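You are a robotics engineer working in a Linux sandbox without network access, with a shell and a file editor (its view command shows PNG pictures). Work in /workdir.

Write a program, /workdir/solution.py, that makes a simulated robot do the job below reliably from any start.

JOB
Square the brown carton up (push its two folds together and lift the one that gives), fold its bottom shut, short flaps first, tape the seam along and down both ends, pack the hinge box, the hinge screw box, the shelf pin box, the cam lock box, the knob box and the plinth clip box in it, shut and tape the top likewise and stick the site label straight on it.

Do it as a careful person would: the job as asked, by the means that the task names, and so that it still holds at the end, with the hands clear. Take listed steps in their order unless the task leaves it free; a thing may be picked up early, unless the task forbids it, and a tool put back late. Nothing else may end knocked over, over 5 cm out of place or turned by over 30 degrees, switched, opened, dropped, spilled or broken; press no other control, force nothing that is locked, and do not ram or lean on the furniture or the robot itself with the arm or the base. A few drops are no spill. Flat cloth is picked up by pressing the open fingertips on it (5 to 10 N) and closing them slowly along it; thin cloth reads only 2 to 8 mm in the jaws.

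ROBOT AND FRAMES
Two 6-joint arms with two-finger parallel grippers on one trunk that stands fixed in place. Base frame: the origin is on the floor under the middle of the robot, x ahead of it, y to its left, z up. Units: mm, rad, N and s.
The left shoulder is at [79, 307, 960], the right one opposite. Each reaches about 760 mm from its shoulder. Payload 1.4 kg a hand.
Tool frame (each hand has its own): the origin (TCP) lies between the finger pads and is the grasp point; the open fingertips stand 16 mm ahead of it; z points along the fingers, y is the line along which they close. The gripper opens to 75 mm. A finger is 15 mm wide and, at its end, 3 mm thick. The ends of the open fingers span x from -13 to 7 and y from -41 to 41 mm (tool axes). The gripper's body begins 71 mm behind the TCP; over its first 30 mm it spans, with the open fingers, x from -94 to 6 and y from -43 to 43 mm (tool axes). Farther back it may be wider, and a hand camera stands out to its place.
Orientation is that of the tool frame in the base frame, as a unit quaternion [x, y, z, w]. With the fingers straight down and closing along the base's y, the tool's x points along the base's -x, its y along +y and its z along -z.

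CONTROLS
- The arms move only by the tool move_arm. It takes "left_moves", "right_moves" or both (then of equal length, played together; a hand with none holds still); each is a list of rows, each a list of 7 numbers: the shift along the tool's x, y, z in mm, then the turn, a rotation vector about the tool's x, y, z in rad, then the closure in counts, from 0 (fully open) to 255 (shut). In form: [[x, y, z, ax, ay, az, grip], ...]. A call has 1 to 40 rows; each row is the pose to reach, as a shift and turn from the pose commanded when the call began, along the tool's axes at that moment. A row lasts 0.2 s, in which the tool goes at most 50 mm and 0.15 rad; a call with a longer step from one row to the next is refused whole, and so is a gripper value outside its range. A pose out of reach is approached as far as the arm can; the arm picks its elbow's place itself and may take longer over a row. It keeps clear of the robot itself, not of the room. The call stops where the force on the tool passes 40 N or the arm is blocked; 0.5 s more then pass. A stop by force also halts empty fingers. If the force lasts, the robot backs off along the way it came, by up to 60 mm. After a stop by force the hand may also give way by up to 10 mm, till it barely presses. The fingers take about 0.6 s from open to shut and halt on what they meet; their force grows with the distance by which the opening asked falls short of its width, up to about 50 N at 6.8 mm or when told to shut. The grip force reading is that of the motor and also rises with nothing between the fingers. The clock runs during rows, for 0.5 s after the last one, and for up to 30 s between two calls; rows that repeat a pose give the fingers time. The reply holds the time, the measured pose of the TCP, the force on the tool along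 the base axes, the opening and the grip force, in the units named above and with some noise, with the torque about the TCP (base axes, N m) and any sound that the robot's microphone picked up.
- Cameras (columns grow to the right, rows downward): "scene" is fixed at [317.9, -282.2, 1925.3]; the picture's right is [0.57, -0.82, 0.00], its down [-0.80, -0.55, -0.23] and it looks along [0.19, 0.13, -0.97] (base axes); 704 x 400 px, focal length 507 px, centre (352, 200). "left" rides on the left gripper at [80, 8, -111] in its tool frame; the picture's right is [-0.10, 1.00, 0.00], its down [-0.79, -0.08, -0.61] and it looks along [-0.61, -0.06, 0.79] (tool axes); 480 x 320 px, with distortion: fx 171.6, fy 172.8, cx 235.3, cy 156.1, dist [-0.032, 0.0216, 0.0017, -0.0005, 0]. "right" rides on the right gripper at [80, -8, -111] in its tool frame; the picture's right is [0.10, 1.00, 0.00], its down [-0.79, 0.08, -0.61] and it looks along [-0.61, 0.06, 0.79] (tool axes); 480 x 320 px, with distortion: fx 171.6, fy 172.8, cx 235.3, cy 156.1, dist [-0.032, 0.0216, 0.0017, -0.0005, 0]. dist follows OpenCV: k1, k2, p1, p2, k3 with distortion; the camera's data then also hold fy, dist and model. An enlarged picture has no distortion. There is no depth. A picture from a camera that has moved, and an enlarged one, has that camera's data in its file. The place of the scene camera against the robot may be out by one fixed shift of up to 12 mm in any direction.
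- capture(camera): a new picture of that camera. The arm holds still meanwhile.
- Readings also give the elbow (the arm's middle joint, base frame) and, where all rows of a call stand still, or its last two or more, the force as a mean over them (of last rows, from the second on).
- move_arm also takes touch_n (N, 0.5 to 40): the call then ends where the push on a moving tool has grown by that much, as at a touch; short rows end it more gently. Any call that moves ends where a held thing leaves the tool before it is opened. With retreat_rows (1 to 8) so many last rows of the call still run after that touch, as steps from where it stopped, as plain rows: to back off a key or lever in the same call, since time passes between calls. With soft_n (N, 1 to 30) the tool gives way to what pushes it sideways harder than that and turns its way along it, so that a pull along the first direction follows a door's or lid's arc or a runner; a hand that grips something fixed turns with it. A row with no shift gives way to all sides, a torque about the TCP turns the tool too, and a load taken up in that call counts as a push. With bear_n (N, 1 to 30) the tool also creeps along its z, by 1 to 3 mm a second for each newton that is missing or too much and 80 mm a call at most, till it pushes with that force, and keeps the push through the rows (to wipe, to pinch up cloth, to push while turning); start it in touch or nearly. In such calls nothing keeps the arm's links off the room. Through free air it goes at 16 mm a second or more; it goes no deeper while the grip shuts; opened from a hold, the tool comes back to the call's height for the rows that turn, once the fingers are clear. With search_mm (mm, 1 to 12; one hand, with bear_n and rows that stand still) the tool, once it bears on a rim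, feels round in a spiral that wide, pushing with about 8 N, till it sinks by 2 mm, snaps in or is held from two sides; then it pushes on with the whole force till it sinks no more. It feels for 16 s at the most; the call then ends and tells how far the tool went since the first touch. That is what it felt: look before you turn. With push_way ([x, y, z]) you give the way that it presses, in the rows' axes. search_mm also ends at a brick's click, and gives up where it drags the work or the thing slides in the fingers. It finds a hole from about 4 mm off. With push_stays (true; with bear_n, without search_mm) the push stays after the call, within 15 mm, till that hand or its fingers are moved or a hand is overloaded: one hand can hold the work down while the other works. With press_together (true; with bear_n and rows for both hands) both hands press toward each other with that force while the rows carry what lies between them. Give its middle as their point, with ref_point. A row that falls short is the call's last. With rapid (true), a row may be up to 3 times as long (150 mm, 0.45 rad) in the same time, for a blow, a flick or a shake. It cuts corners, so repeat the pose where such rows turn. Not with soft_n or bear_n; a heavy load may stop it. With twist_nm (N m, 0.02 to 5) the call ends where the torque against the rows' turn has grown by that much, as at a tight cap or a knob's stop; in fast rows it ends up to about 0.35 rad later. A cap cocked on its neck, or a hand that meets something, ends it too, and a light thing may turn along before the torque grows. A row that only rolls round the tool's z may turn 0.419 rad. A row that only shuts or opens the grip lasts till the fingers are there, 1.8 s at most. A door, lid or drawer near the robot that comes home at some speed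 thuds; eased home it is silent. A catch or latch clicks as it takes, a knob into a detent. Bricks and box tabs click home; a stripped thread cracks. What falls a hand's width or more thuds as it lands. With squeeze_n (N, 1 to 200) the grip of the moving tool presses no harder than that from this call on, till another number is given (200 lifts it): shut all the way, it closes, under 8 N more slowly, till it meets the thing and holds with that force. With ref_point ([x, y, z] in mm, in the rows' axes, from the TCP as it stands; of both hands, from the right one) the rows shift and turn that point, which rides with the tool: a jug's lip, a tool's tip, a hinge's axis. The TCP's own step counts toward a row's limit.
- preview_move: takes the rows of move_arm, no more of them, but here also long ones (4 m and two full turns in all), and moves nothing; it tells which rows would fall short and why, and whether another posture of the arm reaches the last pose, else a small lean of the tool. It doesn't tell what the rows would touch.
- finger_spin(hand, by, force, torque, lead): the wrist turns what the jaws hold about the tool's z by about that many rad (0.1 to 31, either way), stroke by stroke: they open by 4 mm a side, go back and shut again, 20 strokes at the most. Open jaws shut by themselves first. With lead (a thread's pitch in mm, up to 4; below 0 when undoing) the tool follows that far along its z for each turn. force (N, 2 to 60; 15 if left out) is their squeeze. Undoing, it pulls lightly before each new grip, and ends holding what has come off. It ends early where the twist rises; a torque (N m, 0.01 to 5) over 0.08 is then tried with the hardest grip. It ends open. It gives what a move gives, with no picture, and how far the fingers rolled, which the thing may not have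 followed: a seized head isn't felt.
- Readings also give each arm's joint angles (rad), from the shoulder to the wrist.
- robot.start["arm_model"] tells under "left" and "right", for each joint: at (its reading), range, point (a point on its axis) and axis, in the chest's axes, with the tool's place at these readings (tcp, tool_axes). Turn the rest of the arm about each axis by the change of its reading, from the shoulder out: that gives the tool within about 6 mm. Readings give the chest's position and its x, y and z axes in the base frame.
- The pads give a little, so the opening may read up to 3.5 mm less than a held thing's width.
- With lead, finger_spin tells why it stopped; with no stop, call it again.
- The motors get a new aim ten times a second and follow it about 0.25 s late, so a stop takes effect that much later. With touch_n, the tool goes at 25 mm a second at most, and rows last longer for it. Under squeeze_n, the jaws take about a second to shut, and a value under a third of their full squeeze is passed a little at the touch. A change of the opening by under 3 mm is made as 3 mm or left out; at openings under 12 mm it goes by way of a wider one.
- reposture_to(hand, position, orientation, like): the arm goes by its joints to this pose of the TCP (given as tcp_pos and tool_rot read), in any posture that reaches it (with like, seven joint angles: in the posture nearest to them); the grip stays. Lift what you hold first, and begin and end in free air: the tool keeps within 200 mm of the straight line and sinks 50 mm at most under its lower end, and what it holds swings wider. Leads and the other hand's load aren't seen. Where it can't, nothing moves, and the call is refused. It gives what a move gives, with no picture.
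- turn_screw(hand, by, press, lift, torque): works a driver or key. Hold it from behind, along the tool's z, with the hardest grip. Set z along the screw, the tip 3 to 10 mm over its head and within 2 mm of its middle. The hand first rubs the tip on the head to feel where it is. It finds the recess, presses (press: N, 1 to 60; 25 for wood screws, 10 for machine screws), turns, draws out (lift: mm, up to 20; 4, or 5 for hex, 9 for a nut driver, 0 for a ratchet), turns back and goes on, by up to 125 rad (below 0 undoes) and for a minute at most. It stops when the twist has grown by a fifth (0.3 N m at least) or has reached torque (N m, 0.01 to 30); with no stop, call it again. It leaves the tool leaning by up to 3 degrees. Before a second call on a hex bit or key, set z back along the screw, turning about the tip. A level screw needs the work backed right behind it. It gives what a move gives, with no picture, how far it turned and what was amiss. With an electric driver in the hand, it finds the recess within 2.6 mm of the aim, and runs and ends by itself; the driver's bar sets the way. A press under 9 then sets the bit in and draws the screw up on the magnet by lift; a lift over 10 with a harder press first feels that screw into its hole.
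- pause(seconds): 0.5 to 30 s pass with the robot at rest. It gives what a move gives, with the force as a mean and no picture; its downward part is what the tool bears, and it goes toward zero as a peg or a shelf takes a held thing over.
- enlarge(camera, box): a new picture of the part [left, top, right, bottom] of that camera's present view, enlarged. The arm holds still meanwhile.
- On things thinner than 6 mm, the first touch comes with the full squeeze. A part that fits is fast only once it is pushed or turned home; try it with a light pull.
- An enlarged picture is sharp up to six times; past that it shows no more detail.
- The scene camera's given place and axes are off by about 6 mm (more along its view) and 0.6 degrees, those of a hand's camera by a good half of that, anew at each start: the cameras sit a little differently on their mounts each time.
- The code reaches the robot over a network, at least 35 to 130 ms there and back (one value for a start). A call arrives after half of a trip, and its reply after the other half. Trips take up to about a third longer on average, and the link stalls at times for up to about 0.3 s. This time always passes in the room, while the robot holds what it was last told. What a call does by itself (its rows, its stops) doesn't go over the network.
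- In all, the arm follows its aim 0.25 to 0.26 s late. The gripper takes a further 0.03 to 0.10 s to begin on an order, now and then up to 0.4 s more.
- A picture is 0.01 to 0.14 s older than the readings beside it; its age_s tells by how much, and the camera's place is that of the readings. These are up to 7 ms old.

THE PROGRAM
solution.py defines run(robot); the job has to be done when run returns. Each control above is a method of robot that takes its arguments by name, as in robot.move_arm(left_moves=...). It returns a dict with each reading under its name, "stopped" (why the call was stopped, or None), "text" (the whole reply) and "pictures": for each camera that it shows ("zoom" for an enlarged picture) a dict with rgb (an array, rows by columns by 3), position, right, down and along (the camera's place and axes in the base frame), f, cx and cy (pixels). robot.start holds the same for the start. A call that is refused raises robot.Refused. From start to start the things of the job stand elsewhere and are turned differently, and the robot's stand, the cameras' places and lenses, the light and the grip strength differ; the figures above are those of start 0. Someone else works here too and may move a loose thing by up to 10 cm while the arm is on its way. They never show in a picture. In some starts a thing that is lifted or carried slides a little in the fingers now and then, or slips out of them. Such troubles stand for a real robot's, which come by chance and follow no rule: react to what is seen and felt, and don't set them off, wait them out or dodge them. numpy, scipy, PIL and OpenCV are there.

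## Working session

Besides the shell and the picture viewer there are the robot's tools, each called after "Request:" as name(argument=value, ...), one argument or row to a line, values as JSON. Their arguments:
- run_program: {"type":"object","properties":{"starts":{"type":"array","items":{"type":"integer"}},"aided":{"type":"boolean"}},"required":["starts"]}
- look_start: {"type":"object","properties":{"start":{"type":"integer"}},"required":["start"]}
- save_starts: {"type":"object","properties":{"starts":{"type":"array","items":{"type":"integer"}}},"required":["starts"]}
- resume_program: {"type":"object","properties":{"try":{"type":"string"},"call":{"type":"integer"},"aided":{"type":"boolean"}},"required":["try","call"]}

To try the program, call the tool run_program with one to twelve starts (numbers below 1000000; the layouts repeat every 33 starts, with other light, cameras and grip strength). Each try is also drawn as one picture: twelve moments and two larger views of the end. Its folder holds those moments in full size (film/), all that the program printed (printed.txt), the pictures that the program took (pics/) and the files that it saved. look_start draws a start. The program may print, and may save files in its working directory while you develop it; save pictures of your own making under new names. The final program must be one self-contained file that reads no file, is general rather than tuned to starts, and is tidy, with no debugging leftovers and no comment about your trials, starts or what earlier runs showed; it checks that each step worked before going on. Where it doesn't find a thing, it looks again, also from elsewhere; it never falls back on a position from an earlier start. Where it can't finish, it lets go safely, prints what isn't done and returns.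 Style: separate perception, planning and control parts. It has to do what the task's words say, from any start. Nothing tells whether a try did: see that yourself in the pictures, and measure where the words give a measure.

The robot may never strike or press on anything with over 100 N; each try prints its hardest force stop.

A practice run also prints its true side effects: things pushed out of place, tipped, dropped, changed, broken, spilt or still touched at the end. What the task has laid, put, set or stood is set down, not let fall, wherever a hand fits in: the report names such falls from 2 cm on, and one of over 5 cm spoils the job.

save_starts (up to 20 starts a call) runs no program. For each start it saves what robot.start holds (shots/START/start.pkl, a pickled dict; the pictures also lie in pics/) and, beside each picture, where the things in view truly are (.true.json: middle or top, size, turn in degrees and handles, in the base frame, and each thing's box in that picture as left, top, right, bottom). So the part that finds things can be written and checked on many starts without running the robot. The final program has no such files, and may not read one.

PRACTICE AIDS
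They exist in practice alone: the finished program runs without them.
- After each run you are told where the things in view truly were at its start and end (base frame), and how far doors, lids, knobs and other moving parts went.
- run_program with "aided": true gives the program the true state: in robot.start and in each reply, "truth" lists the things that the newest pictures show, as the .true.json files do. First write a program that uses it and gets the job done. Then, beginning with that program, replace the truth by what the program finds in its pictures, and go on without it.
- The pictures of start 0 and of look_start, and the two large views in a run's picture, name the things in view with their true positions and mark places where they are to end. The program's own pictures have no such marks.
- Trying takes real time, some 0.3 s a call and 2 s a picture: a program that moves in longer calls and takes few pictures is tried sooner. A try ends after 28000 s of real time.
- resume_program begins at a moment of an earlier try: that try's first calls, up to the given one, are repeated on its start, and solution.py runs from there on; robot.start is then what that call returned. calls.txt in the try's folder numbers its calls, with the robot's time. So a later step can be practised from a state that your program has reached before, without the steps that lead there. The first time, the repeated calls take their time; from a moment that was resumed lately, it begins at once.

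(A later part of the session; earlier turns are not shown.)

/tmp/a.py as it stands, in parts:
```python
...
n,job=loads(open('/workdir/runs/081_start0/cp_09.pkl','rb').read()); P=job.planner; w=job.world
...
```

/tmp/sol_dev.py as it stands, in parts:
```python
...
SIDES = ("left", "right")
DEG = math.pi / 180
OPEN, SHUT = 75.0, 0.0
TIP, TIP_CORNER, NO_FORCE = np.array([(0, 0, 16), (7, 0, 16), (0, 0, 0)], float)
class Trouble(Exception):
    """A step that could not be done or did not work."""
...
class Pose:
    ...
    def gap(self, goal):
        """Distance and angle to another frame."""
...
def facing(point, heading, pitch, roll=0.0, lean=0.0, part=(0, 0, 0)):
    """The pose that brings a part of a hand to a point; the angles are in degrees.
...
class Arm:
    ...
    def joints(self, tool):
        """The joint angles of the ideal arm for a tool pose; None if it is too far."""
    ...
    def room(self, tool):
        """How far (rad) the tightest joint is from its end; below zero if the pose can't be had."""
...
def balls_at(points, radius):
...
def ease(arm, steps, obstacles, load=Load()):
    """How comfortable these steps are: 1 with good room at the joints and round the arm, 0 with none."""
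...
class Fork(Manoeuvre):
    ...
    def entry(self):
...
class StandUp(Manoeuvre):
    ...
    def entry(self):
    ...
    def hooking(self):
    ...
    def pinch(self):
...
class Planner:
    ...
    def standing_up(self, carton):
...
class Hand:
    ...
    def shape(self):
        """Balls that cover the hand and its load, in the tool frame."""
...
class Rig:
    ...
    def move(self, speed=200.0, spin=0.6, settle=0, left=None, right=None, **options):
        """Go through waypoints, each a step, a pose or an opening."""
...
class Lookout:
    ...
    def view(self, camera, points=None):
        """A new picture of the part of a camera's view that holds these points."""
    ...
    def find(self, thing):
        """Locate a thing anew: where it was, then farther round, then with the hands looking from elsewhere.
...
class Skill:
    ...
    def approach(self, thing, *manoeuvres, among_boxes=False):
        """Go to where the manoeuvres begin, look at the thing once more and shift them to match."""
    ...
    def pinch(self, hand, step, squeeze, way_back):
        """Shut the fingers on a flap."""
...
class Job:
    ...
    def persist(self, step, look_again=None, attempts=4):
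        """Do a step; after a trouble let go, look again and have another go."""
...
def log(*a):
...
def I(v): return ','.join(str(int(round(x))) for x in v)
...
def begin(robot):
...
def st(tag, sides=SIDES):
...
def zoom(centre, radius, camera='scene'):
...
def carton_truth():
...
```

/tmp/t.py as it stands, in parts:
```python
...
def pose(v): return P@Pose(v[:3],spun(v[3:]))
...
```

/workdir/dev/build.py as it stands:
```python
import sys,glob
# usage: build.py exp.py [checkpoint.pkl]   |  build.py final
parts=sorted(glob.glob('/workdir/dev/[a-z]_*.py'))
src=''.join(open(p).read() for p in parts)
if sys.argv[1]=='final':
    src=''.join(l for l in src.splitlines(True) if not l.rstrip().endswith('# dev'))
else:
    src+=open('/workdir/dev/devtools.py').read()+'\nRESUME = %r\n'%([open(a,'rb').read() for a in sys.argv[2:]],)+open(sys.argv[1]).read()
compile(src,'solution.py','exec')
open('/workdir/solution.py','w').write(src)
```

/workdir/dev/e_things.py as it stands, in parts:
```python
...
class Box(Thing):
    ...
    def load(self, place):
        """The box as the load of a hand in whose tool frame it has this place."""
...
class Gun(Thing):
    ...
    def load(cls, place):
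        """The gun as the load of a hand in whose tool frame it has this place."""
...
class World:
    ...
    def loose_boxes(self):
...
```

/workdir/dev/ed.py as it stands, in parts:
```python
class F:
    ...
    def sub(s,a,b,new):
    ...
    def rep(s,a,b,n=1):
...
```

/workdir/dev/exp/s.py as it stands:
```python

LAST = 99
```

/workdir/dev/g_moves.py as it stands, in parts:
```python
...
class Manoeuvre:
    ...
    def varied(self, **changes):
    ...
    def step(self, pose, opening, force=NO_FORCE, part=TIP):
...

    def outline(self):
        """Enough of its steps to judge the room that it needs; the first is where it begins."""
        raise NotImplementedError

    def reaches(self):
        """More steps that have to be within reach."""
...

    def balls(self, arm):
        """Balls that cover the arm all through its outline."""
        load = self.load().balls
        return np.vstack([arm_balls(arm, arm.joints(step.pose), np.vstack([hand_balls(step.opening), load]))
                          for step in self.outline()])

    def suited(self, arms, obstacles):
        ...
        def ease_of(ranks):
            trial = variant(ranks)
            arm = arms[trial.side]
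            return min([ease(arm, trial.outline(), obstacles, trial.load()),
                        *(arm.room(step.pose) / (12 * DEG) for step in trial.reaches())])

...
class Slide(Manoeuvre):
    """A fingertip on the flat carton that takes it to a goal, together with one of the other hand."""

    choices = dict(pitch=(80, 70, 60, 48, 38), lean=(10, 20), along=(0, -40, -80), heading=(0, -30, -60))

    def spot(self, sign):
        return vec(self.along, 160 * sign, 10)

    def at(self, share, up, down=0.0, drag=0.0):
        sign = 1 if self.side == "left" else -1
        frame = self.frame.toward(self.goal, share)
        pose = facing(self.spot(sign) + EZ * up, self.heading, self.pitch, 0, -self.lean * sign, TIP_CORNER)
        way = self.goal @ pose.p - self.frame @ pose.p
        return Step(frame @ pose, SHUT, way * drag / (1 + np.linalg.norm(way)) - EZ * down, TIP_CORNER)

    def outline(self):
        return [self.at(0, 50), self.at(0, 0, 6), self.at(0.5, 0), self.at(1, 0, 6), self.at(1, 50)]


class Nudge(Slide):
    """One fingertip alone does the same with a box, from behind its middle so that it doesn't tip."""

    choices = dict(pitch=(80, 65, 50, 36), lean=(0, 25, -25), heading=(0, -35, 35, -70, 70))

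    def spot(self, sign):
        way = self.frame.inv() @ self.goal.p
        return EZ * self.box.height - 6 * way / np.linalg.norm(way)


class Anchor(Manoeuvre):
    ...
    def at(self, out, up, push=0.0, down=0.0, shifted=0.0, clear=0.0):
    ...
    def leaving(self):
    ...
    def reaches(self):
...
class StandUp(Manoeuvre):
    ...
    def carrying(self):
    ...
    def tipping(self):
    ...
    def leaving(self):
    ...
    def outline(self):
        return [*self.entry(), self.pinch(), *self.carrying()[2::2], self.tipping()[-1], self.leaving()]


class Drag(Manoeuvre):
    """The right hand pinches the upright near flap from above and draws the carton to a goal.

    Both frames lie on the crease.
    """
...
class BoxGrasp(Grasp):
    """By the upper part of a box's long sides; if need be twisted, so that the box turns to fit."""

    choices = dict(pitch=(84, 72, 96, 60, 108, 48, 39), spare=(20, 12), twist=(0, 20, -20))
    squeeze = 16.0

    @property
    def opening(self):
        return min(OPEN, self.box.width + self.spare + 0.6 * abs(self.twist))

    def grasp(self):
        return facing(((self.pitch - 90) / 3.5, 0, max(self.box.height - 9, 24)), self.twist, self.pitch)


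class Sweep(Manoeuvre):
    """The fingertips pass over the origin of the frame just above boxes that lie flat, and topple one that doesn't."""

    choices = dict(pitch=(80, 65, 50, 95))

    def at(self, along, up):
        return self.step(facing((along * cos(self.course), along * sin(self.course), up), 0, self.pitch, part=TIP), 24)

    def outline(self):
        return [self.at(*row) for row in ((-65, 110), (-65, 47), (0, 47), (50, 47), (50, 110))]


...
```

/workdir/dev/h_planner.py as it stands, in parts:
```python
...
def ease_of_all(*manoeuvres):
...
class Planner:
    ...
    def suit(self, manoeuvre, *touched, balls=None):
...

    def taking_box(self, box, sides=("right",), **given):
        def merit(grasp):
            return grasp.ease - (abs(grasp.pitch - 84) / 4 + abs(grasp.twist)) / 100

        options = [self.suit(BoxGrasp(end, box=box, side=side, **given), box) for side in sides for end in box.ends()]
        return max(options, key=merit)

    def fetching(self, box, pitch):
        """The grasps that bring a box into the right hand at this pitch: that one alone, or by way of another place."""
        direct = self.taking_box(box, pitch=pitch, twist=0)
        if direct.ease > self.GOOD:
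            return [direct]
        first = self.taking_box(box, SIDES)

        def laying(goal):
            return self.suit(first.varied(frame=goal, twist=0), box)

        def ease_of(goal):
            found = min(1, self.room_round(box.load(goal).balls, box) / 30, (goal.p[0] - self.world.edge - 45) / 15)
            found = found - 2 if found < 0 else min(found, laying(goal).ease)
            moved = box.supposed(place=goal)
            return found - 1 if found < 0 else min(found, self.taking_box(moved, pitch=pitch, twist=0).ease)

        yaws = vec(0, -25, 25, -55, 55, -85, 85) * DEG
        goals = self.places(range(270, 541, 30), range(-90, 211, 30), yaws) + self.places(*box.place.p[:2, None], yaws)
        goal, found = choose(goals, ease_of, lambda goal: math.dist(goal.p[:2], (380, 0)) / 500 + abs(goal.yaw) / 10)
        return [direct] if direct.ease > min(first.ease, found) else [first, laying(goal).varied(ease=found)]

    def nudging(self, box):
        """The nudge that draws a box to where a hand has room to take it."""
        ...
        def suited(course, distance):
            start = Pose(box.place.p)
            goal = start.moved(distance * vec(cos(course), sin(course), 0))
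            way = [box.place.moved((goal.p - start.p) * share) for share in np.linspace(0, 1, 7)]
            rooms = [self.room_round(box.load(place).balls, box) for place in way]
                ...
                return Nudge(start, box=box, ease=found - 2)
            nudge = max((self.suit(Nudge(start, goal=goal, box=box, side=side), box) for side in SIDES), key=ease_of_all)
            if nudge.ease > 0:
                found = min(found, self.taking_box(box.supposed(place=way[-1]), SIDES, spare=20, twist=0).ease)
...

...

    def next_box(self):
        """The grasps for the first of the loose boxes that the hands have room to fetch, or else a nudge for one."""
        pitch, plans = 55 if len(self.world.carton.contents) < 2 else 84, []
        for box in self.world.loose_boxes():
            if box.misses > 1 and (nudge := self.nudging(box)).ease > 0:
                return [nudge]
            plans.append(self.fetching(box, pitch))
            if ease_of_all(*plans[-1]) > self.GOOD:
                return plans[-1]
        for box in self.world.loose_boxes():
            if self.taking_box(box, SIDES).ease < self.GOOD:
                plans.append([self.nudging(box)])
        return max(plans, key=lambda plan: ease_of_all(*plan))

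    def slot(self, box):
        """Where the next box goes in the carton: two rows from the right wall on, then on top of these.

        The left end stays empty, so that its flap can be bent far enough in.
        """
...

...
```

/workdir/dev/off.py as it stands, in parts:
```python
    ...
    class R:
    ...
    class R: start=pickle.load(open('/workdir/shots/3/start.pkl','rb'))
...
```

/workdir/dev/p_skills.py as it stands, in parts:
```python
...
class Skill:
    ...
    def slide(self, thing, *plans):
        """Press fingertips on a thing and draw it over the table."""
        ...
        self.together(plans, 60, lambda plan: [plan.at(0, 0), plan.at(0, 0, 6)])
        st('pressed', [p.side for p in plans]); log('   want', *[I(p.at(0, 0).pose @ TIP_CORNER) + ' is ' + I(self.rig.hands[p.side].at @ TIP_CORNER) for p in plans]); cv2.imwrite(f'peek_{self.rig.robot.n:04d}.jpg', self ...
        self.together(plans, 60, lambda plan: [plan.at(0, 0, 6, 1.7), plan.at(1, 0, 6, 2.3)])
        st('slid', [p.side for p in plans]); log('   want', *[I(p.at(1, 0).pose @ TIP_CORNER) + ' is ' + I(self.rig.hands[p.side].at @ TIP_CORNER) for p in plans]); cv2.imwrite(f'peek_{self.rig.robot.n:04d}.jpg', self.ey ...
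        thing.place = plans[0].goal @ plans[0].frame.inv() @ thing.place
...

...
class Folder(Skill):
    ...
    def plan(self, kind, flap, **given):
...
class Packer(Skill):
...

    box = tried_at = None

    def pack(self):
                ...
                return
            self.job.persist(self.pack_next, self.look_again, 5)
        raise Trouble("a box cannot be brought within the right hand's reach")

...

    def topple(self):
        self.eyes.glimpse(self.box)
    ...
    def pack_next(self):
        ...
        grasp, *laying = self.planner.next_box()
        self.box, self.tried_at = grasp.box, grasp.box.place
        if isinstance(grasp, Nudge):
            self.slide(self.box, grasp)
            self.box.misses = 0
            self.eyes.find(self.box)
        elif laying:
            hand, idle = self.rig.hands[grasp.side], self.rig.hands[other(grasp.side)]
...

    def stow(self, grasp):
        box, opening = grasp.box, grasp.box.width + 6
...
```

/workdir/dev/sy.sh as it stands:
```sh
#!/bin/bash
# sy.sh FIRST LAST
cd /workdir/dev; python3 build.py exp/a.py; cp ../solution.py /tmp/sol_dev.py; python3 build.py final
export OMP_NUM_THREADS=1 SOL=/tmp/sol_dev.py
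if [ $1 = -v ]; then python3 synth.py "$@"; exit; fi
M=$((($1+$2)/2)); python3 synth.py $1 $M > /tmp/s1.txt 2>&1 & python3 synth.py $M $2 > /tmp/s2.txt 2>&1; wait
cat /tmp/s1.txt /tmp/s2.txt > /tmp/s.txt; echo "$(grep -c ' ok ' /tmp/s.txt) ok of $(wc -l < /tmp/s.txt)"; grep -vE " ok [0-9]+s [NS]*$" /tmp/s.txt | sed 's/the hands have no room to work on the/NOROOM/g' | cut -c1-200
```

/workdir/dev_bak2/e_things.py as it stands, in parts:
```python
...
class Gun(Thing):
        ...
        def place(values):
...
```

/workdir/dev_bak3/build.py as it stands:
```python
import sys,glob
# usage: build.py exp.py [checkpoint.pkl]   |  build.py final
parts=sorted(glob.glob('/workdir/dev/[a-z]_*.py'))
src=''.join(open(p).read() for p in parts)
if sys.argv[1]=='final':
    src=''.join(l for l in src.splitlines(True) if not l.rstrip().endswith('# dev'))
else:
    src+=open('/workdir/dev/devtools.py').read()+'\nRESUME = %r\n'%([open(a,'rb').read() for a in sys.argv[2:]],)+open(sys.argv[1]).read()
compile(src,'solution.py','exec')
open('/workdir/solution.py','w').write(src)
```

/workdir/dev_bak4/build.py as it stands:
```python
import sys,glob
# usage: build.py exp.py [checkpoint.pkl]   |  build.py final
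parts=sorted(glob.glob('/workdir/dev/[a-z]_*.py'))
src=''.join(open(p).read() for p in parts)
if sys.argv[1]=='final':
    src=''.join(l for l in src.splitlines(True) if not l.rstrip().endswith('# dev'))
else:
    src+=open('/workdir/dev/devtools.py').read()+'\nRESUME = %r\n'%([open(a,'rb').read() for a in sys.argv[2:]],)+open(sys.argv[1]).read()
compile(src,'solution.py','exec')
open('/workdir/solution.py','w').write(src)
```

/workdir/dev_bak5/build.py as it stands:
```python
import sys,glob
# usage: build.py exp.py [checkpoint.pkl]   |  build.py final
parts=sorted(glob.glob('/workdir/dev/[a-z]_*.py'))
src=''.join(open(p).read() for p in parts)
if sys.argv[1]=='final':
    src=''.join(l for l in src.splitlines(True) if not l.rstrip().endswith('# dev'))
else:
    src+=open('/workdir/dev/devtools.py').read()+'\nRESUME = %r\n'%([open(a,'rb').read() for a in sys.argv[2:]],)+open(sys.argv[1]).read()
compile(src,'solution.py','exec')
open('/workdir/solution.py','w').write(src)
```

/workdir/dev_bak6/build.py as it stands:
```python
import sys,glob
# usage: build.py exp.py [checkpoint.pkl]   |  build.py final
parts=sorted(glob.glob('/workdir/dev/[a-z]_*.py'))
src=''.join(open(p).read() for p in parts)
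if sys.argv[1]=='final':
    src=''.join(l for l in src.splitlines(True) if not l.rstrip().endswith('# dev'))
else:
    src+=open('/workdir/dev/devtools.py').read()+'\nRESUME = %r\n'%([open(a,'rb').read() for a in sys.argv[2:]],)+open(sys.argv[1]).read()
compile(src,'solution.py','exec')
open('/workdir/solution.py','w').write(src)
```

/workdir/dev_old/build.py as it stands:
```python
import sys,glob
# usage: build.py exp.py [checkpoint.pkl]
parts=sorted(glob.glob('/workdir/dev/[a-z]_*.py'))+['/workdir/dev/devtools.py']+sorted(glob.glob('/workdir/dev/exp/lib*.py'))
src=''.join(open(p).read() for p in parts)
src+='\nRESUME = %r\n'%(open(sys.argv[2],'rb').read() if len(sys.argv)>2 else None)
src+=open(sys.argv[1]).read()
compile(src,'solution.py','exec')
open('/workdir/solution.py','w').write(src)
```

```bash
cd /workdir; grep -n "lean" dev_bak6/h_planner.py dev_bak6/p_skills.py; grep -n "misses" dev/*_*.py; cat dev/ed.py
```

```text
dev_bak6/h_planner.py:162:            grasp = BoxGrasp(None, box=world.boxes[0], pitch=84, lean=0, twist=0).grasp()
dev_bak6/h_planner.py:230:            return grasp.ease - (abs(grasp.pitch - 84) / 4 + abs(grasp.lean) + abs(grasp.twist)) / 100
dev_bak6/h_planner.py:237:        plain = dict(lean=0, twist=0)
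dev/d_vision.py:184:    def misses(self, corners):
dev/d_vision.py:203:        def misses(trial):
dev/d_vision.py:205:            return np.concatenate([mark.misses(corners) for mark in marks])
dev/d_vision.py:207:        missed = misses(values)
dev/d_vision.py:208:        slopes = np.column_stack([misses(values + nudge) - missed for nudge in np.diag(leeway) / 100]) * 100
dev/d_vision.py:211:    agreeing = np.sum(np.abs(misses(values)) < 2.5) / max(sum(len(mark.strong) for mark in marks), 12)
dev/d_vision.py:215:def robust_step(slopes, misses, strays, tolerance):
dev/d_vision.py:216:    """The step that removes the misses, outliers aside, and keeps the values near their prior."""
dev/d_vision.py:219:        weights = 0.25 / (1 + ((misses + slopes @ step) / (tolerance * widening)) ** 2)
dev/d_vision.py:221:        step = -np.linalg.solve(knowledge, slopes.T @ (weights * misses) + strays)
dev/e_things.py:97:    turns, faintest, misses = np.arange(-90, 90, 15) * DEG, 0.45, 0
dev/f_calibration.py:78:        """How the marks' misses change with each unknown, and the misses."""
dev/f_calibration.py:92:        slopes, misses = zip(*(self.equations(*pair) for pair in pairs))
dev/f_calibration.py:93:        step, _ = robust_step(np.vstack(slopes), np.concatenate(misses), self.values / self.spread, tolerance)
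dev/h_planner.py:298:            if box.misses > 1 and (nudge := self.nudging(box)).ease > 0:
dev/p_skills.py:533:            box.misses = box.misses + 1 if box.place.gap(self.tried_at)[0] < 25 else 0
dev/p_skills.py:553:            self.box.misses = 0
class F:
    def __init__(s,n): s.n='/workdir/dev/'+n; s.s=open(s.n).read()
    def __enter__(s): return s
    def __exit__(s,t,*a):
        if t is None: open(s.n,'w').write(s.s)
    def sub(s,a,b,new):
        i=s.s.index(a); j=s.s.index(b,i) if b else len(s.s); s.s=s.s[:i]+new+s.s[j:]
    def rep(s,a,b,n=1):
        assert s.s.count(a)>=1 and (n==0 or s.s.count(a)==n),(s.s.count(a),a); s.s=s.s.replace(a,b)
```

```bash
cd /workdir; cp -r dev dev_bak7; cd dev; python3 - <<'E'
exec(open('/workdir/dev/ed.py').read())
with F('g_moves.py') as f:
    f.rep('''    def balls(self, arm):
        """Balls that cover the arm all''','''    def aptness(self):
        """Below 1 if its choices don't go well together, below 0 if they can't work."""
        return 1.0

    def balls(self, arm):
        """Balls that cover the arm all''')
    f.rep('''            return min([ease(arm, trial.outline(), obstacles, trial.load()),
                        *(arm.room(step.pose) / (12 * DEG) for step in trial.reaches())])''','''            return min(ease(arm, trial.outline(), obstacles, trial.load()), trial.aptness(),
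                       *(arm.room(step.pose) / (12 * DEG) for step in trial.reaches()))''')
    f.rep("pitch=(80, 70, 60, 48, 38), lean=(10, 20)","pitch=(80, 70, 60, 52), lean=(10, 20)")
    f.rep('''    def outline(self):
        return [self.at(0, 50), self.at(0, 0, 6), self.at(0.5, 0)''','''    def aptness(self):
        """The fingertip only grips while the fingers point down by more than 45 degrees."""
        return (math.asin(-self.at(0, 0).pose.R[2, 2]) / DEG - 45) / 5

    def outline(self):
        return [self.at(0, 50), self.at(0, 0, 6), self.at(0.5, 0)''')
    f.rep("    choices = dict(pitch=(80, 65, 50, 36), lean=(0, 25, -25), heading=(0, -35, 35, -70, 70))","    choices, trust = dict(pitch=(80, 65, 50), lean=(0, 25, -25), heading=(0, -35, 35, -70, 70)), 0.3")
    f.sub('''    squeeze = 16.0

    @property
    def opening(self):
        return min(OPEN, self.box.width''','class Sweep','''    squeeze, lean, trust = 16.0, 0, 0.45

    @property
    def opening(self):
        return min(OPEN, self.box.width + self.spare + 0.6 * abs(self.twist) + 0.3 * abs(self.lean))

    def grasp(self):
        point = ((self.pitch - 90) / 3.5, 0, max(self.box.height - 9, 24 + 0.3 * abs(self.lean)))
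        return facing(point, self.twist, self.pitch, 0, self.lean)


class LeaningGrasp(BoxGrasp):
    """The same with the hand leaning aside, where there is no room for more."""

    choices, trust = dict(BoxGrasp.choices, lean=(15, -15)), 0.2


''')
with F('e_things.py') as f:
    f.rep("turns, faintest, misses = np.arange(-90, 90, 15) * DEG, 0.45, 0","turns, faintest, failures = np.arange(-90, 90, 15) * DEG, 0.45, ()")
with F('h_planner.py') as f:
    f.rep('def taking_box(self, box, sides=("right",), **given):','def taking_box(self, box, sides=("right",), kind=BoxGrasp, **given):')
    f.rep("options = [self.suit(BoxGrasp(end, box=box","options = [self.suit(kind(end, box=box")
    f.rep("def fetching(self, box, pitch):","def fetching(self, box, pitch, kind=BoxGrasp):")
    f.rep("first = self.taking_box(box, SIDES)\n","first = self.taking_box(box, SIDES, kind)\n")
    f.rep("first.varied(frame=goal, twist=0)","first.varied(frame=goal, lean=0, twist=0)")
    f.rep('''            nudge = max((self.suit(Nudge(start, goal=goal, box=box, side=side), box) for side in SIDES), key=ease_of_all)
''','''            nudges = [self.suit(Nudge(start, goal=goal, box=box, side=side), box) for side in SIDES]
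            nudge = max(nudges, key=ease_of_all)
''')
    f.sub("    def next_box(self):","    def slot(",'''    def next_box(self):
        """The grasps for the first loose box that is easy to fetch, or else the most promising of the awkward ways."""
        def promise(plan):
            first, found = plan[0], ease_of_all(*plan)
            return min(found, first.trust) * 0.75 ** first.box.failures.count(type(first)) if found > 0 else found

        pitch, plans = 55 if len(self.world.carton.contents) < 2 else 84, []
        for box in self.world.loose_boxes():
            plans.append(self.fetching(box, pitch))
            if promise(plans[-1]) > Nudge.trust + 0.03 and ease_of_all(*plans[-1]) > self.GOOD:
                return plans[-1]
        for box in self.world.loose_boxes():
            if box.failures or self.taking_box(box, SIDES).ease < Nudge.trust:
                plans += [[self.nudging(box)], self.fetching(box, pitch, LeaningGrasp)]
        return max(plans, key=promise)

''')
with F('p_skills.py') as f:
    f.rep("    box = tried_at = None\n","    box = tried = tried_at = None\n")
    f.rep("self.job.persist(self.pack_next, self.look_again, 5)","self.job.persist(self.pack_next, self.look_again, 7)")
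    f.rep("box.misses = box.misses + 1 if box.place.gap(self.tried_at)[0] < 25 else 0","box.failures = () if self.has_moved() else (*box.failures, self.tried)")
    f.rep('''    def topple(self):''','''    def has_moved(self):
        return self.box.place.gap(self.tried_at)[0] > 20

    def topple(self):''')
    f.rep("self.box, self.tried_at = grasp.box, grasp.box.place","self.box, self.tried, self.tried_at = grasp.box, type(grasp), grasp.box.place")
    f.rep('''            self.slide(self.box, grasp)
            self.box.misses = 0
            self.eyes.find(self.box)
''','''            self.nudge(grasp)
''')
    f.rep('''    def stow(self, grasp):''','''    def nudge(self, plan):
        self.slide(self.box, plan)
        self.eyes.find(self.box)
        if not self.has_moved():
            raise Trouble(f"the {self.box.name} did not slide")
        self.box.failures = ()

    def stow(self, grasp):''')
    s=f.s.split('\n'); f.s='\n'.join(l for l in s if not ("st('pressed', [p.side" in l or "st('slid'" in l))
E
./sy.sh 0 33; for s in 25 14 6; do ./sy.sh -v $s | tail -1 | tr ';' '\n' | grep -i "slide\|nudge\|Grasp" | tr '\n' ';'; echo; done; cat mkw.py
```

```text
30 ok of 30
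 Slide(70 20 -80 -60) 1.00 Slide(60 10 -40 -30) 1.00 ; BoxGrasp(84 20 0) 1.00 ; BoxGrasp(55 20 0) 1.00 ; BoxGrasp(84 12 0) 0.50 ; BoxGrasp(72 20 0) 1.00 ; BoxGrasp(60 20 0) 1.00 ; BoxGrasp(39 12 0) 0.35 ; LabelGrasp(15) 1.00 ;
 BoxGrasp(72 20 0) 1.00 ; BoxGrasp(55 20 0) 1.00 ; BoxGrasp(84 20 0) 0.70 ; BoxGrasp(60 20 0) 1.00 ; BoxGrasp(84 20 0) 1.00 ; LeaningGrasp(39 20 20 15) 0.27 ; LabelGrasp(15) 1.00 ;
 BoxGrasp(84 20 0) 1.00 ; BoxGrasp(55 20 0) 1.00 ; BoxGrasp(72 12 0) 1.00 ; BoxGrasp(72 20 0) 1.00 ; Nudge(50 0 0) 1.00 ; BoxGrasp(108 20 0) 1.00 ; LabelGrasp(15) 1.00 ;
exec(open('/workdir/dev/off.py').read())
W={}
for f in sorted(glob.glob('/workdir/runs/*/cp_01.pkl')):
    s=int(f.split('start')[1].split('/')[0])%33
    try: n,job=loads(open(f,'rb').read())
    except Exception as e: continue
    w=job.world; W[s]=dict(edge=w.edge,height=w.height,things={t.name:(*t.place.p[:2],t.place.yaw) for t in (w.carton,w.gun,w.label,w.card,*w.boxes) if t.place})
pickle.dump(W,open('worlds.pkl','wb'))
for s in sorted(W):
    w=W[s]; T=w['things']; f=lambda v:f'{v[0]:.0f},{v[1]:.0f}/{v[2]/DEG:.0f}'
    B=[v for k,v in T.items() if 'box' in k]
    print(s,f"edge {w['edge']:.0f}",*[f(T[k]) for k in list(T)[:4]],'boxes x',I([min(b[0] for b in B),max(b[0] for b in B)]),'y',I([min(b[1] for b in B),max(b[1] for b in B)]))
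```

```bash
cd /workdir; grep -A16 "checkpoint 11" runs/102_start31/log.txt | cut -c1-200;  grep -A16 "checkpoint 11" runs/101_start31/log.txt | cut -c1-200; for f in runs/09[1-8]*/log.txt runs/10*/log.txt; do awk -v f=$f '/checkpoint 11/{p=1;next} /checkpoint 12/{p=0} p&&/plan StandUp/{s=s" | "$2$3} p&&/saw carton/&&!d{s=s" "$(NF-6)" fl "$NF; d=1} p&&/TROUBLE|!!/{s=s" TROUBLE"} END{if(s)print f,s}' $f; done; grep -n "class Carton" -A150 dev/e_things.py
```

```text
== checkpoint 11 call 281 t442 -> stand_up
plan StandUp(35 70 90) 1.00
[286]  saw carton by srl [0.36, 0.9] at 523,-279/5 moved -1,2/0.3 spread 92 flaps 3,1,1,1
   !! 288 stopped in row 9 (right hand): the held thing left the tool
TROUBLE 290 the fingers missed the flap
    truth: carton 550,-229,915 yaw -61.0 tilt 180, fbf 90, lbf 90, lw 88
[297]  saw carton by srl [0.33, 0.84] at 553,-236/29 moved 29,43/24.4 spread 92 flaps 2,1,1,-2
[297]  saw carton by srl [0.17, 0.06] at 626,-235/-2 moved -22,32/-6.8 spread 92 flaps 3,8,0,1
plan StandUp(30 70 90) 1.00
[302]  saw carton by srl [0.36, 0.87] at 554,-235/30 moved 1,1/0.3 spread 92 flaps 1,2,-1,-5
[304]  saw hinge screw box by s [0.08, 0.65, np.float64(1.5)] at 500,55/-178 moved 0,0/1.3
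[304]  saw hinge screw box by s [0.05, 0.65] at 496,41/-178 moved -4,-13/1.3
[312]  saw carton by srl [0.32, 0.83] at 503,-319/23 moved 3,-4/-0.7 spread 93 flaps -1,-2,-1,0
[312]  saw carton by srl [0.32, 0.56] at 539,-295/24 moved -15,-60/-5.6 spread 93 flaps 11,-2,8,-6
    truth: carton 579,-278,792 yaw -66.0 tilt 90, fbf 90, lw 88, rw 88
== checkpoint 12 call 313 t483 -> straighten
== checkpoint 13 call 314 t484 -> pack
== checkpoint 11 call 297 t456 -> stand_up
plan StandUp(30 70 90) 1.00
[302]  saw carton by srl [0.36, 0.94] at 550,-279/5 moved -1,2/0.1 spread 92 flaps 3,1,-1,-3
   !! 304 stopped in row 9 (right hand): the held thing left the tool
TROUBLE 306 the fingers missed the flap
    truth: carton 631,-222,922 yaw -63.0 tilt 166, fbf 90, lbf 90, lw 88
[313]  saw carton by srl [0.34, 0.8] at 578,-256/28 moved 28,23/23.0 spread 92 flaps 2,2,1,-2
[313]  saw carton by srl [0.17, 0.05, np.float64(3.6)] at 653,-233/15 moved -22,35/10.6 spread 93 flaps 3,11,0,-3
plan StandUp(30 70 90) 1.00
[318]  saw carton by srl [0.34, 0.86] at 578,-256/28 moved 0,0/0.3 spread 92 flaps 2,3,0,-4
[327]  saw carton by srl [0.32, 0.84] at 508,-318/25 moved 8,-3/0.9 spread 93 flaps -1,0,-1,0
[327]  saw carton by srl [0.34, 0.57] at 544,-293/26 moved -35,-37/-2.4 spread 93 flaps 10,-2,7,-7
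    truth: carton 584,-275,792 yaw -65.0 tilt 90, fbf 90, lw 88, rw 88
== checkpoint 12 call 328 t496 -> straighten
== checkpoint 13 call 329 t497 -> pack
plan BoxGrasp(84 20 0 0) 1.00
[333]  saw hinge box by sl [0.5, 0.93] at 495,152/119 moved 0,-1/0.4
runs/091_start34/log.txt  483,-267/20 fl 1,-4,2,0
runs/091_start35/log.txt  470,-317/23 fl 3,-2,1,0
runs/091_start40/log.txt  454,-287/20 fl 2,-1,1,0
runs/091_start45/log.txt  471,-305/24 fl 1,0,2,0
runs/091_start46/log.txt  453,-308/23 fl 1,-2,2,0
runs/091_start49/log.txt  469,-330/24 fl 3,-2,3,-1
runs/091_start54/log.txt  453,-301/23 fl 2,-1,0,1
runs/098_start39/log.txt  | StandUp(4075 499,-218/4 fl 0,0,0,0
runs/098_start44/log.txt  | StandUp(3575 496,-218/5 fl 0,0,0,0
runs/098_start47/log.txt  | StandUp(3570 527,-248/4 fl 1,0,-1,0
runs/098_start48/log.txt  | StandUp(4075 495,-197/14 fl 1,1,1,-6
runs/098_start50/log.txt  | StandUp(4075 497,-278/6 fl 0,1,-1,-8
runs/098_start51/log.txt  | StandUp(4070 470,-225/15 fl 6,0,1,0
runs/098_start52/log.txt  | StandUp(4075 495,-216/6 fl 1,1,1,2
runs/098_start53/log.txt  | StandUp(4070 497,-220/4 fl 0,1,-1,0
runs/101_start28/log.txt  | StandUp(4070 501,-247/6 fl 0,0,0,0
runs/101_start31/log.txt  | StandUp(3070 550,-279/5 fl 3,1,-1,-3 TROUBLE TROUBLE | StandUp(3070
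runs/102_start25/log.txt  | StandUp(3575 526,-278/6 fl 1,1,0,-6 TROUBLE | StandUp(3075
runs/102_start28/log.txt  | StandUp(4070 502,-248/6 fl 0,0,1,0
runs/102_start31/log.txt  | StandUp(3570 523,-279/5 fl 3,1,1,1 TROUBLE TROUBLE | StandUp(3070
runs/102_start6/log.txt  | StandUp(4075 503,-220/5 fl 1,0,0,-5
185:class Carton(Thing):
186-    """The carton. In its own frame y runs along the seam and z toward the end being worked on.
187-
188-    While it lies, that end faces the robot. Its spread is the angle between its walls, and its
189-    flaps are the angles of the left, right, near and far flap of that end. That end is taped
190-    once tape holds its long flaps, and sealed once a whole strip lies on it.
191-    """
192-
193-    HALF_LENGTH, HALF_WIDTH, HALF_HEIGHT, FLAP = 122.0, 87.0, 51.0, 85.0
194-    LEFT, RIGHT, NEAR, FAR = range(4)
195-    STILL_FLAT = 10 * DEG
196-    contents = ()
197-    colours = ("brown",)
198-    spacing, grid = 8.0, 5.0
199-
200-    def __init__(self):
201-        super().__init__("carton")
202-        self.lying, self.taped, self.sealed, self.other_end_shut = True, False, False, False
203-        self.spread, self.flaps = 2 * DEG, np.zeros(4)
204-        self.doubt = np.full(5, 0.01)
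205-
206-    def depth(self):
207-        """From the middle of its walls to its other end."""
208-        return self.HALF_HEIGHT + (2 if self.other_end_shut else self.FLAP)
209-
210-    def middle(self):
211-        """Its own frame, in that of its place."""
212-        if self.lying:
213-            return Pose((0, 0, 4 + 85 * math.sin(self.spread)), turn(EY, -math.pi / 2))
214-        return Pose((0, 0, self.depth()))
215-
216-    def base(self):
217-        """While it lies: the frame under the middle of the wall that rests on the table."""
218-        return self.place.stepped((0, 85 * math.cos(self.spread), 0))
219-
220-    def opened(self, spread, shift):
221-        """While it lies: how it would be with another spread, and shifted to the right."""
222-        return self.supposed(spread=spread, place=self.base().stepped((0, -shift - 85 * math.cos(spread), 0)))
223-
224-    def laid_down(self, edge):
225-        """How it would lie with its shut end away from the robot and the end of its lowest flap at this frame."""
226-        return self.supposed(lying=True, taped=False, sealed=False, other_end_shut=True, spread=math.pi - self.spread,
227-                             flaps=np.zeros(4), place=edge.stepped((self.FLAP + self.HALF_HEIGHT, 0, 0)))
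228-
229-    def standing(self, place, other_end_shut):
230-        return self.supposed(lying=False, spread=math.pi / 2, place=place, other_end_shut=other_end_shut)
231-
232-    def top(self):
233-        """While it stands: the frame at the middle of the long flaps' creases."""
234-        return self.place.stepped((0, 0, self.depth() + self.HALF_HEIGHT))
235-
236-    def crease(self, flap):
237-        """While it stands: the frame at the middle of a flap's crease, turned like its wall."""
238-        across, along = self.spans()
239-        x, y, _ = (along, -along, -across, across)[flap]
240-        short = flap in (self.LEFT, self.RIGHT)
241-        return self.top() @ Pose.flat(x, y, -4 * short, (self.spread - math.pi / 2) * short)
242-
243-    def spans(self):
244-        """From its middle to the far wall and to the left wall."""
245-        sine = math.sin(self.spread)
246-        return vec(2 + 84 * sine, -85 * math.cos(self.spread), 0), EY * (120 + sine)
247-
248-    def panels(self):
249-        """Each wall with its two flaps: their frames in that of its place, and two corners of each."""
250-        across, along = self.spans()
251-        for centre, half, height, flap in zip((along, -along, -across, across), (across, -across, along, -along),
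252-                                              (47, 47, 51, 51), self.flaps):
253-            wall, width = self.middle() @ Pose.aimed(centre, EZ, half), np.linalg.norm(half)
254-            leaf = (3 - width, -2, 0), (width - 3, 2, self.FLAP)
255-            yield wall, (-width, -2, -height), (width, 2, height)
256-            yield wall @ Pose((0, 0, height), turn(EX, flap)), *leaf
257-            yield wall @ Pose((0, 0, -height), turn(EX, math.pi / (1 + self.other_end_shut))), *leaf
258-
259-    def solids(self):
260-        return [frame @ cuboid(low, high) for frame, low, high in self.panels()]
261-
262-    def blocks(self):
263-        """Its panels; till it is shut, also its flaps where they would be had they sprung up again."""
264-        panels = list(self.panels())
265-        if self.flaps.min() < 80 * DEG and self.flaps.max() > 20 * DEG:
266-            panels += list(self.supposed(flaps=np.zeros(4)).panels())[1::3]
267-        return [Block(self.place @ frame, low, high) for frame, low, high in panels]
268-
269-    def surrounds(self, point):
270-        return np.all(np.abs(self.place.inv() @ point)[:2] < (self.HALF_WIDTH, self.HALF_LENGTH))
271-
272-    def screens(self, eye, point):
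273-        """The corners of each panel that may hide a point from an eye."""
274-        frames = [(self.place @ frame, cuboid(low, high)) for frame, low, high in self.panels()]
275-        return [frame @ corners for frame, corners in frames if np.prod((frame.inv() @ [eye, point])[:, 1]) < 0]
276-
277-    def looks_sprung(self, flap, views):
278-        """From 0 to 1: how brown it is beyond the shut carton's outline, where this flap would show if it stood up."""
279-        frame, low, high = list(self.supposed(flaps=np.full(4, 52 * DEG)).panels())[3 * flap + 1]
280-        shown = [np.zeros(150)]
281-        for view in views:
282-            beyond = np.zeros_like(view.hidden)
283-            fill_hull(beyond, view.project(self.place @ frame @ cuboid(low, high)))
284-            fill_hull(beyond, view.project(self.supposed(flaps=np.full(4, 78 * DEG)).corners()), 0.0)
285-            shown.append(self.evidence(view)[beyond > view.hidden])
286-        return np.concatenate(shown).mean()
287-
288-    def balls(self):
289-        """Small balls all over its board, in the base frame."""
290-        shares = np.array(list(itertools.product(np.linspace(0, 1, 7), [0.5], (0, 0.5, 1))))
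291-        grids = [self.place @ frame @ (low * (1 - shares) + high * shares) for frame, low, high in self.panels()]
292-        return balls_at(np.vstack(grids), 3.0)
293-
294-    def fit(self, sights, frame):
295-        def solids_of(values):
296-            place = Pose.flat(*values[:2], frame.p[2], values[2])
297-            return [place @ solid for solid in self.supposed(spread=values[3], flaps=values[4:]).solids()]
298-        return fit_shape(sights, solids_of, (*frame.p[:2], frame.yaw, self.spread, *self.flaps),
299-                         (30, 30, 0.3, *self.doubt), (20, 12, 6, 3), self.spacing)
300-
301-    def adopt(self, values, height):
302-        super().adopt(values, height)
303-        self.spread, self.flaps = values[3], values[4:]
304-
305-
306-class Gun(Thing):
307-    """The tape gun, lying on its plate; x runs from its handle to its head."""
308-
309-    MIDDLE_HEIGHT, HANDLE_Y = 30.0, -20.0
310-    ROLL, ROLL_RADIUS, ROLLER = vec(31.5, 5, 30), 53.0, vec(136, -55.5, 30)
311-    WEIGHT, BALANCE = 4.6, vec(10, 0, 30)
312-    width = 22.0
313-    colours = ("scarlet", "amber")
314-    spacing, grid, vaguest, height_doubt = 6.0, 4.0, 2.5, 4.0
315-    strays, turns = 330, np.arange(-180, 180, 9) * DEG
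316-
317-    def __init__(self):
318-        roll = np.vstack([ring(self.ROLL_RADIUS, 24) + self.ROLL + EZ * z for z in (-24, 24.5)])
319-        super().__init__("tape gun", [roll, cuboid((-156, -31, 18), (-31, -9, 45))])
320-
321-    @classmethod
322-    def load(cls, place):
323-        """The gun as the load of a hand in whose tool frame it has this place."""
324-        balls = [balls_at(ring(26, 6) + cls.ROLL, 33), balls_at([cls.ROLLER + EZ * z for z in (-16, 0, 16)], 14),
325-                 [(100, -35, 22, 20)], balls_at([(x, cls.HANDLE_Y, 30) for x in range(-50, -150, -30)], 18)]
326-        return Load(placed(place, np.vstack(balls)), cls.WEIGHT, place @ cls.BALANCE)
327-
328-    @classmethod
329-    def in_hand(cls, view, place):
330-        """The gun's place in the tool frame, going by its red hub in a view that is given in that frame.
331-
332-        From the place given it may have turned about the pads and slid along itself.
333-        """
334-        hub, red = ring(35.5, 24) + cls.ROLL + EZ * 26, view.rgb[..., 0] + np.float32(1)
335-
```

```bash
cd /workdir/dev; cat > exp/n.py <<'E'

def run(robot):
    job = begin(robot); self = job.turner
    plan, = self.approach(self.carton, self.planner.standing_up(self.carton), among_boxes=True)
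    def show(tag):
        st(tag, ['right']); log('   aim', I(self.right.aim @ TIP), 'joints', I(self.right.arm.joints(self.right.read) / DEG))
        ims = [zoom(self.carton.place.p + (-60, 0, 140), 200).rgb, self.eyes.view('right').rgb, self.eyes.view('left').rgb]; carton_truth()
        cv2.imwrite(f'x_{self.rig.robot.n:04d}.jpg', np.hstack([cv2.resize(i, None, fx=300 / i.shape[0], fy=300 / i.shape[0], interpolation=cv2.INTER_AREA) for i in ims])[..., ::-1])
    show('start')
    for s in plan.entry()[1:] + plan.hooking():
        self.rig.move(100, right=s); show('step')
    self.rig.move(20, settle=4, squeeze_n=25, right=plan.pinch()); show('pinch')
E
python3 build.py exp/n.py ../runs/102_start25/cp_11.pkl
```

```text
(no output)
```

Request:
resume_program(
  try="102_start25",
  call=287,
  aided=true,
)

```text
start 25: the program ran to its end; ended at 486 s after 29 calls; force stops 0; side effects: site carton front top is still touched; site carton is still touched; picture: runs/105_start25/film.png
truly, at the start (base frame, mm): brown carton middle [494.0, -270.0, 742.0], turned -64.0 degrees; hinge box middle [511.0, 164.0, 758.0], turned -2.0 degrees; brown carton inside top [454.0, -289.0, 828.0], turned -64.0 degrees; hinge screw box middle [430.0, 43.0, 756.0], turned -86.0 degrees; shelf pin box middle [421.0, -82.0, 754.0], turned -172.0 degrees; cam lock box middle [696.0, 132.0, 757.0], turned -70.0 degrees; knob box middle [533.0, 63.0, 759.0], turned -69.0 degrees; plinth clip box middle [562.0, -29.0, 757.0], turned -83.0 degrees; site label middle [677.0, -7.0, 815.0], turned -117.0 degrees; brown carton left bottom flap middle [398.0, -278.0, 749.0], turned to 0.0 degrees (shut 90.0, open 0.0); brown carton front bottom flap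 middle [410.0, -311.0, 742.0], turned to 0.0 degrees (shut 90.0, open 0.0); brown carton left wall middle [479.0, -238.0, 749.0], turned to 2.0 degrees (shut 90.0, open 0.0); brown carton left top flap middle [560.0, -199.0, 749.0], turned to 0.0 degrees (shut 90.0, open 0.0); brown carton back bottom flap middle [485.0, -464.0, 752.0], turned to 0.0 degrees (shut 90.0, open 0.0); brown carton front top flap middle [579.0, -229.0, 742.0], turned to 0.0 degrees (shut 90.0, open 0.0); brown carton back wall middle [569.0, -422.0, 752.0], turned to 178.0 degrees (shut 90.0, open 0.0)
truly, at the end (base frame, mm): brown carton middle [621.0, -217.0, 923.0], turned -58.0 degrees; hinge box middle [511.0, 164.0, 758.0], turned -2.0 degrees; brown carton inside top [632.0, -210.0, 826.0], turned -58.0 degrees; hinge screw box middle [430.0, 43.0, 756.0], turned -86.0 degrees; shelf pin box middle [421.0, -82.0, 754.0], turned -172.0 degrees; cam lock box middle [696.0, 132.0, 757.0], turned -70.0 degrees; knob box middle [533.0, 63.0, 759.0], turned -69.0 degrees; plinth clip box middle [562.0, -29.0, 757.0], turned -83.0 degrees; site label middle [677.0, -7.0, 815.0], turned -117.0 degrees; brown carton front top flap middle [548.0, -263.0, 960.0], turned to -8.7 degrees (shut 90.0, open 0.0); brown carton left top flap middle [461.0, -175.0, 871.0], turned to -0.5 degrees (shut 90.0, open 0.0); brown carton left wall middle [533.0, -131.0, 841.0], turned to 88.3 degrees (shut 90.0, open 0.0); brown carton right top flap middle [590.0, -383.0, 871.0], turned to -0.0 degrees (shut 90.0, open 0.0); brown carton left bottom flap middle [594.0, -144.0, 826.0], turned to 90.0 degrees (shut 90.0, open 0.0); brown carton front bottom flap middle [649.0, -200.0, 865.0], turned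 to 90.2 degrees (shut 90.0, open 0.0); brown carton back top flap middle [499.0, -298.0, 791.0], turned to 0.8 degrees (shut 90.0, open 0.0)
truly, parts that move: brown carton left bottom flap turns from 90 (shut) to 0 (open) degrees: 0 at the start, 0 to 162.1 on the way, 90 at the end; brown carton front bottom flap turns from 90 (shut) to 0 (open) degrees: 0 at the start, -1.5 to 90.3 on the way, 90.2 at the end; brown carton left wall turns from 90 (shut) to 0 (open) degrees: 2 at the start, 2 to 135 on the way, 88.3 at the end; brown carton left top flap turns from 90 (shut) to 0 (open) degrees: 0 at the start, -0.5 to 0 on the way, -0.5 at the end; brown carton back bottom flap turns from 90 (shut) to 0 (open) degrees: 0 at the start, -4.1 to 90.3 on the way, 90.3 at the end; brown carton front top flap turns from 90 (shut) to 0 (open) degrees: 0 at the start, -8.7 to 2 on the way, -8.7 at the end; brown carton back wall turns from 90 (shut) to 0 (open) degrees: 178 at the start, 45 to 178 on the way, 91.7 at the end; brown carton back top flap turns from 90 (shut) to 0 (open) degrees: 0 at the start, -1.1 to 2.2 on the way, 0.8 at the end
```

```bash
cd /workdir; cut -c1-200 runs/105_start25/log.txt; python3 montage.py /tmp/m.jpg 1 0.8 runs/105_start25/x_*.jpg
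```

```text
plan StandUp(35 75 90) 1.00
[292]  saw carton by srl [0.37, 0.88] at 525,-278/6 moved 0,0/0.1 spread 93 flaps 1,1,0,-5
[293] start | r tip 393,-288,905 lag -1,0,0 push 2,1,-1 g69.7
   aim 394,-288,905 joints -13,-18,161,-17,14,79
    truth: carton 521,-274,915 yaw -85.0 tilt 180, fbf 90, lbf 90, lw 88
[297] step | r tip 432,-284,913 lag -2,0,-1 push 2,1,-1 g69.7
   aim 433,-284,913 joints -10,-9,154,-18,12,81
    truth: carton 521,-274,915 yaw -85.0 tilt 180, fbf 90, lbf 90, lw 88
[301] step | r tip 460,-284,935 lag -5,-3,-8 push 1,1,0 g55.9
   aim 465,-281,944 joints -8,-6,143,-9,10,82
    truth: carton 542,-256,928 yaw -75.0 tilt 173, fbf 90, lbf 90, lw 88
[305] step | r tip 490,-282,948 lag -7,-4,-13 push 1,1,1 g41.9
   aim 497,-278,962 joints -7,-2,135,-6,9,82
    truth: carton 568,-227,943 yaw -61.0 tilt 164, fbf 90, lbf 90, lw 88
   !! 309 stopped in row 2 (right hand): the held thing left the tool
[309] step | r tip 528,-278,966 lag 0,0,0 push 0,0,0 g26.0
   aim 528,-278,966 joints -6,4,125,-3,8,83
    truth: carton 617,-218,923 yaw -58.0 tilt 164, bw 92, fbf 90, ftf -2, lbf 90, lw 88
[313] pinch | r tip 532,-273,975 lag 4,2,10 push -1,0,-1 g6.9
   aim 527,-275,965 joints -5,4,127,-7,9,82
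    truth: carton 621,-217,923 yaw -58.0 tilt 160, bw 92, fbf 90, ftf -9, lbf 90, lw 88
```

View /tmp/m.jpg

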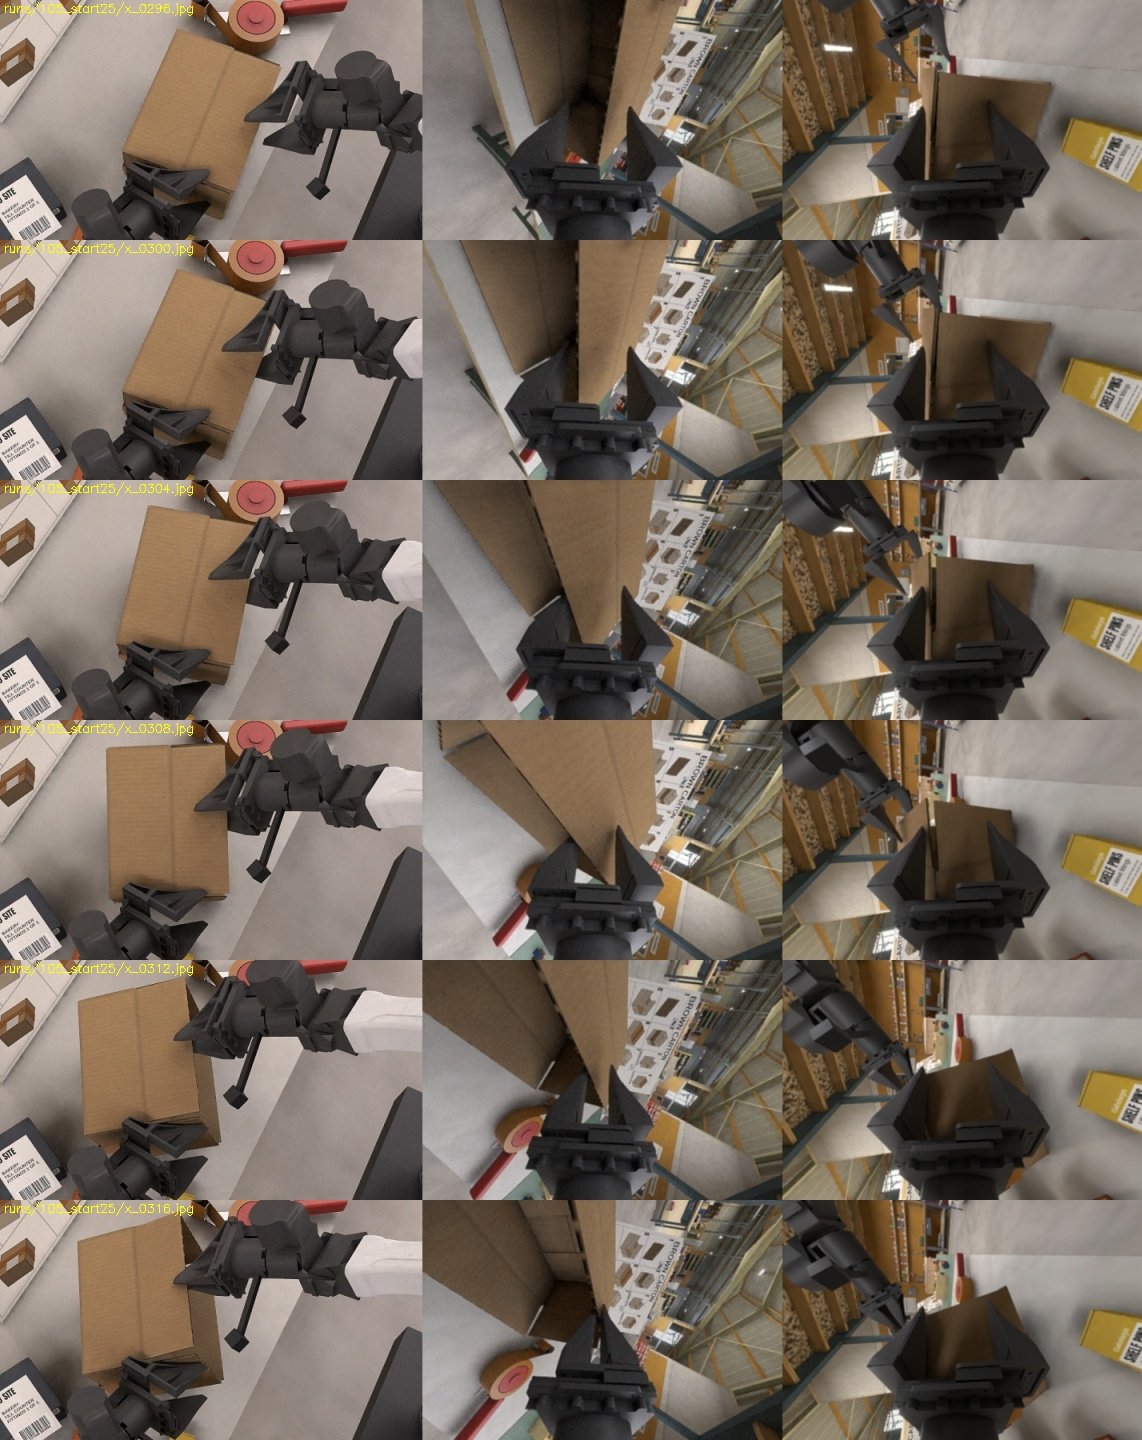

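```bash
cd /workdir/dev; python3 - <<'E'
exec(open('/workdir/dev/ed.py').read())
with F('g_moves.py') as f:
    f.rep('''        return [*self.entry(), self.pinch(), *self.carrying()[2::2], self.tipping()[-1], self.leaving()]
''','''        return [*self.entry(), self.pinch(), *self.carrying()[2::2], self.tipping()[-1], self.leaving()]

    def balls(self, arm):
        """The other hand has to keep clear of the carton's ends too."""
        ends = [step.pose @ (x, 0, z) for step in self.outline() for x in (-100, 100) for z in (10, 100)]
        return np.vstack([super().balls(arm), balls_at(ends, 60)])
''')
E
echo "
LAST = 13" > exp/s.py; python3 build.py exp/s.py ../runs/102_start25/cp_11.pkl ../runs/102_start31/cp_11.pkl
```

```text
(no output)
```

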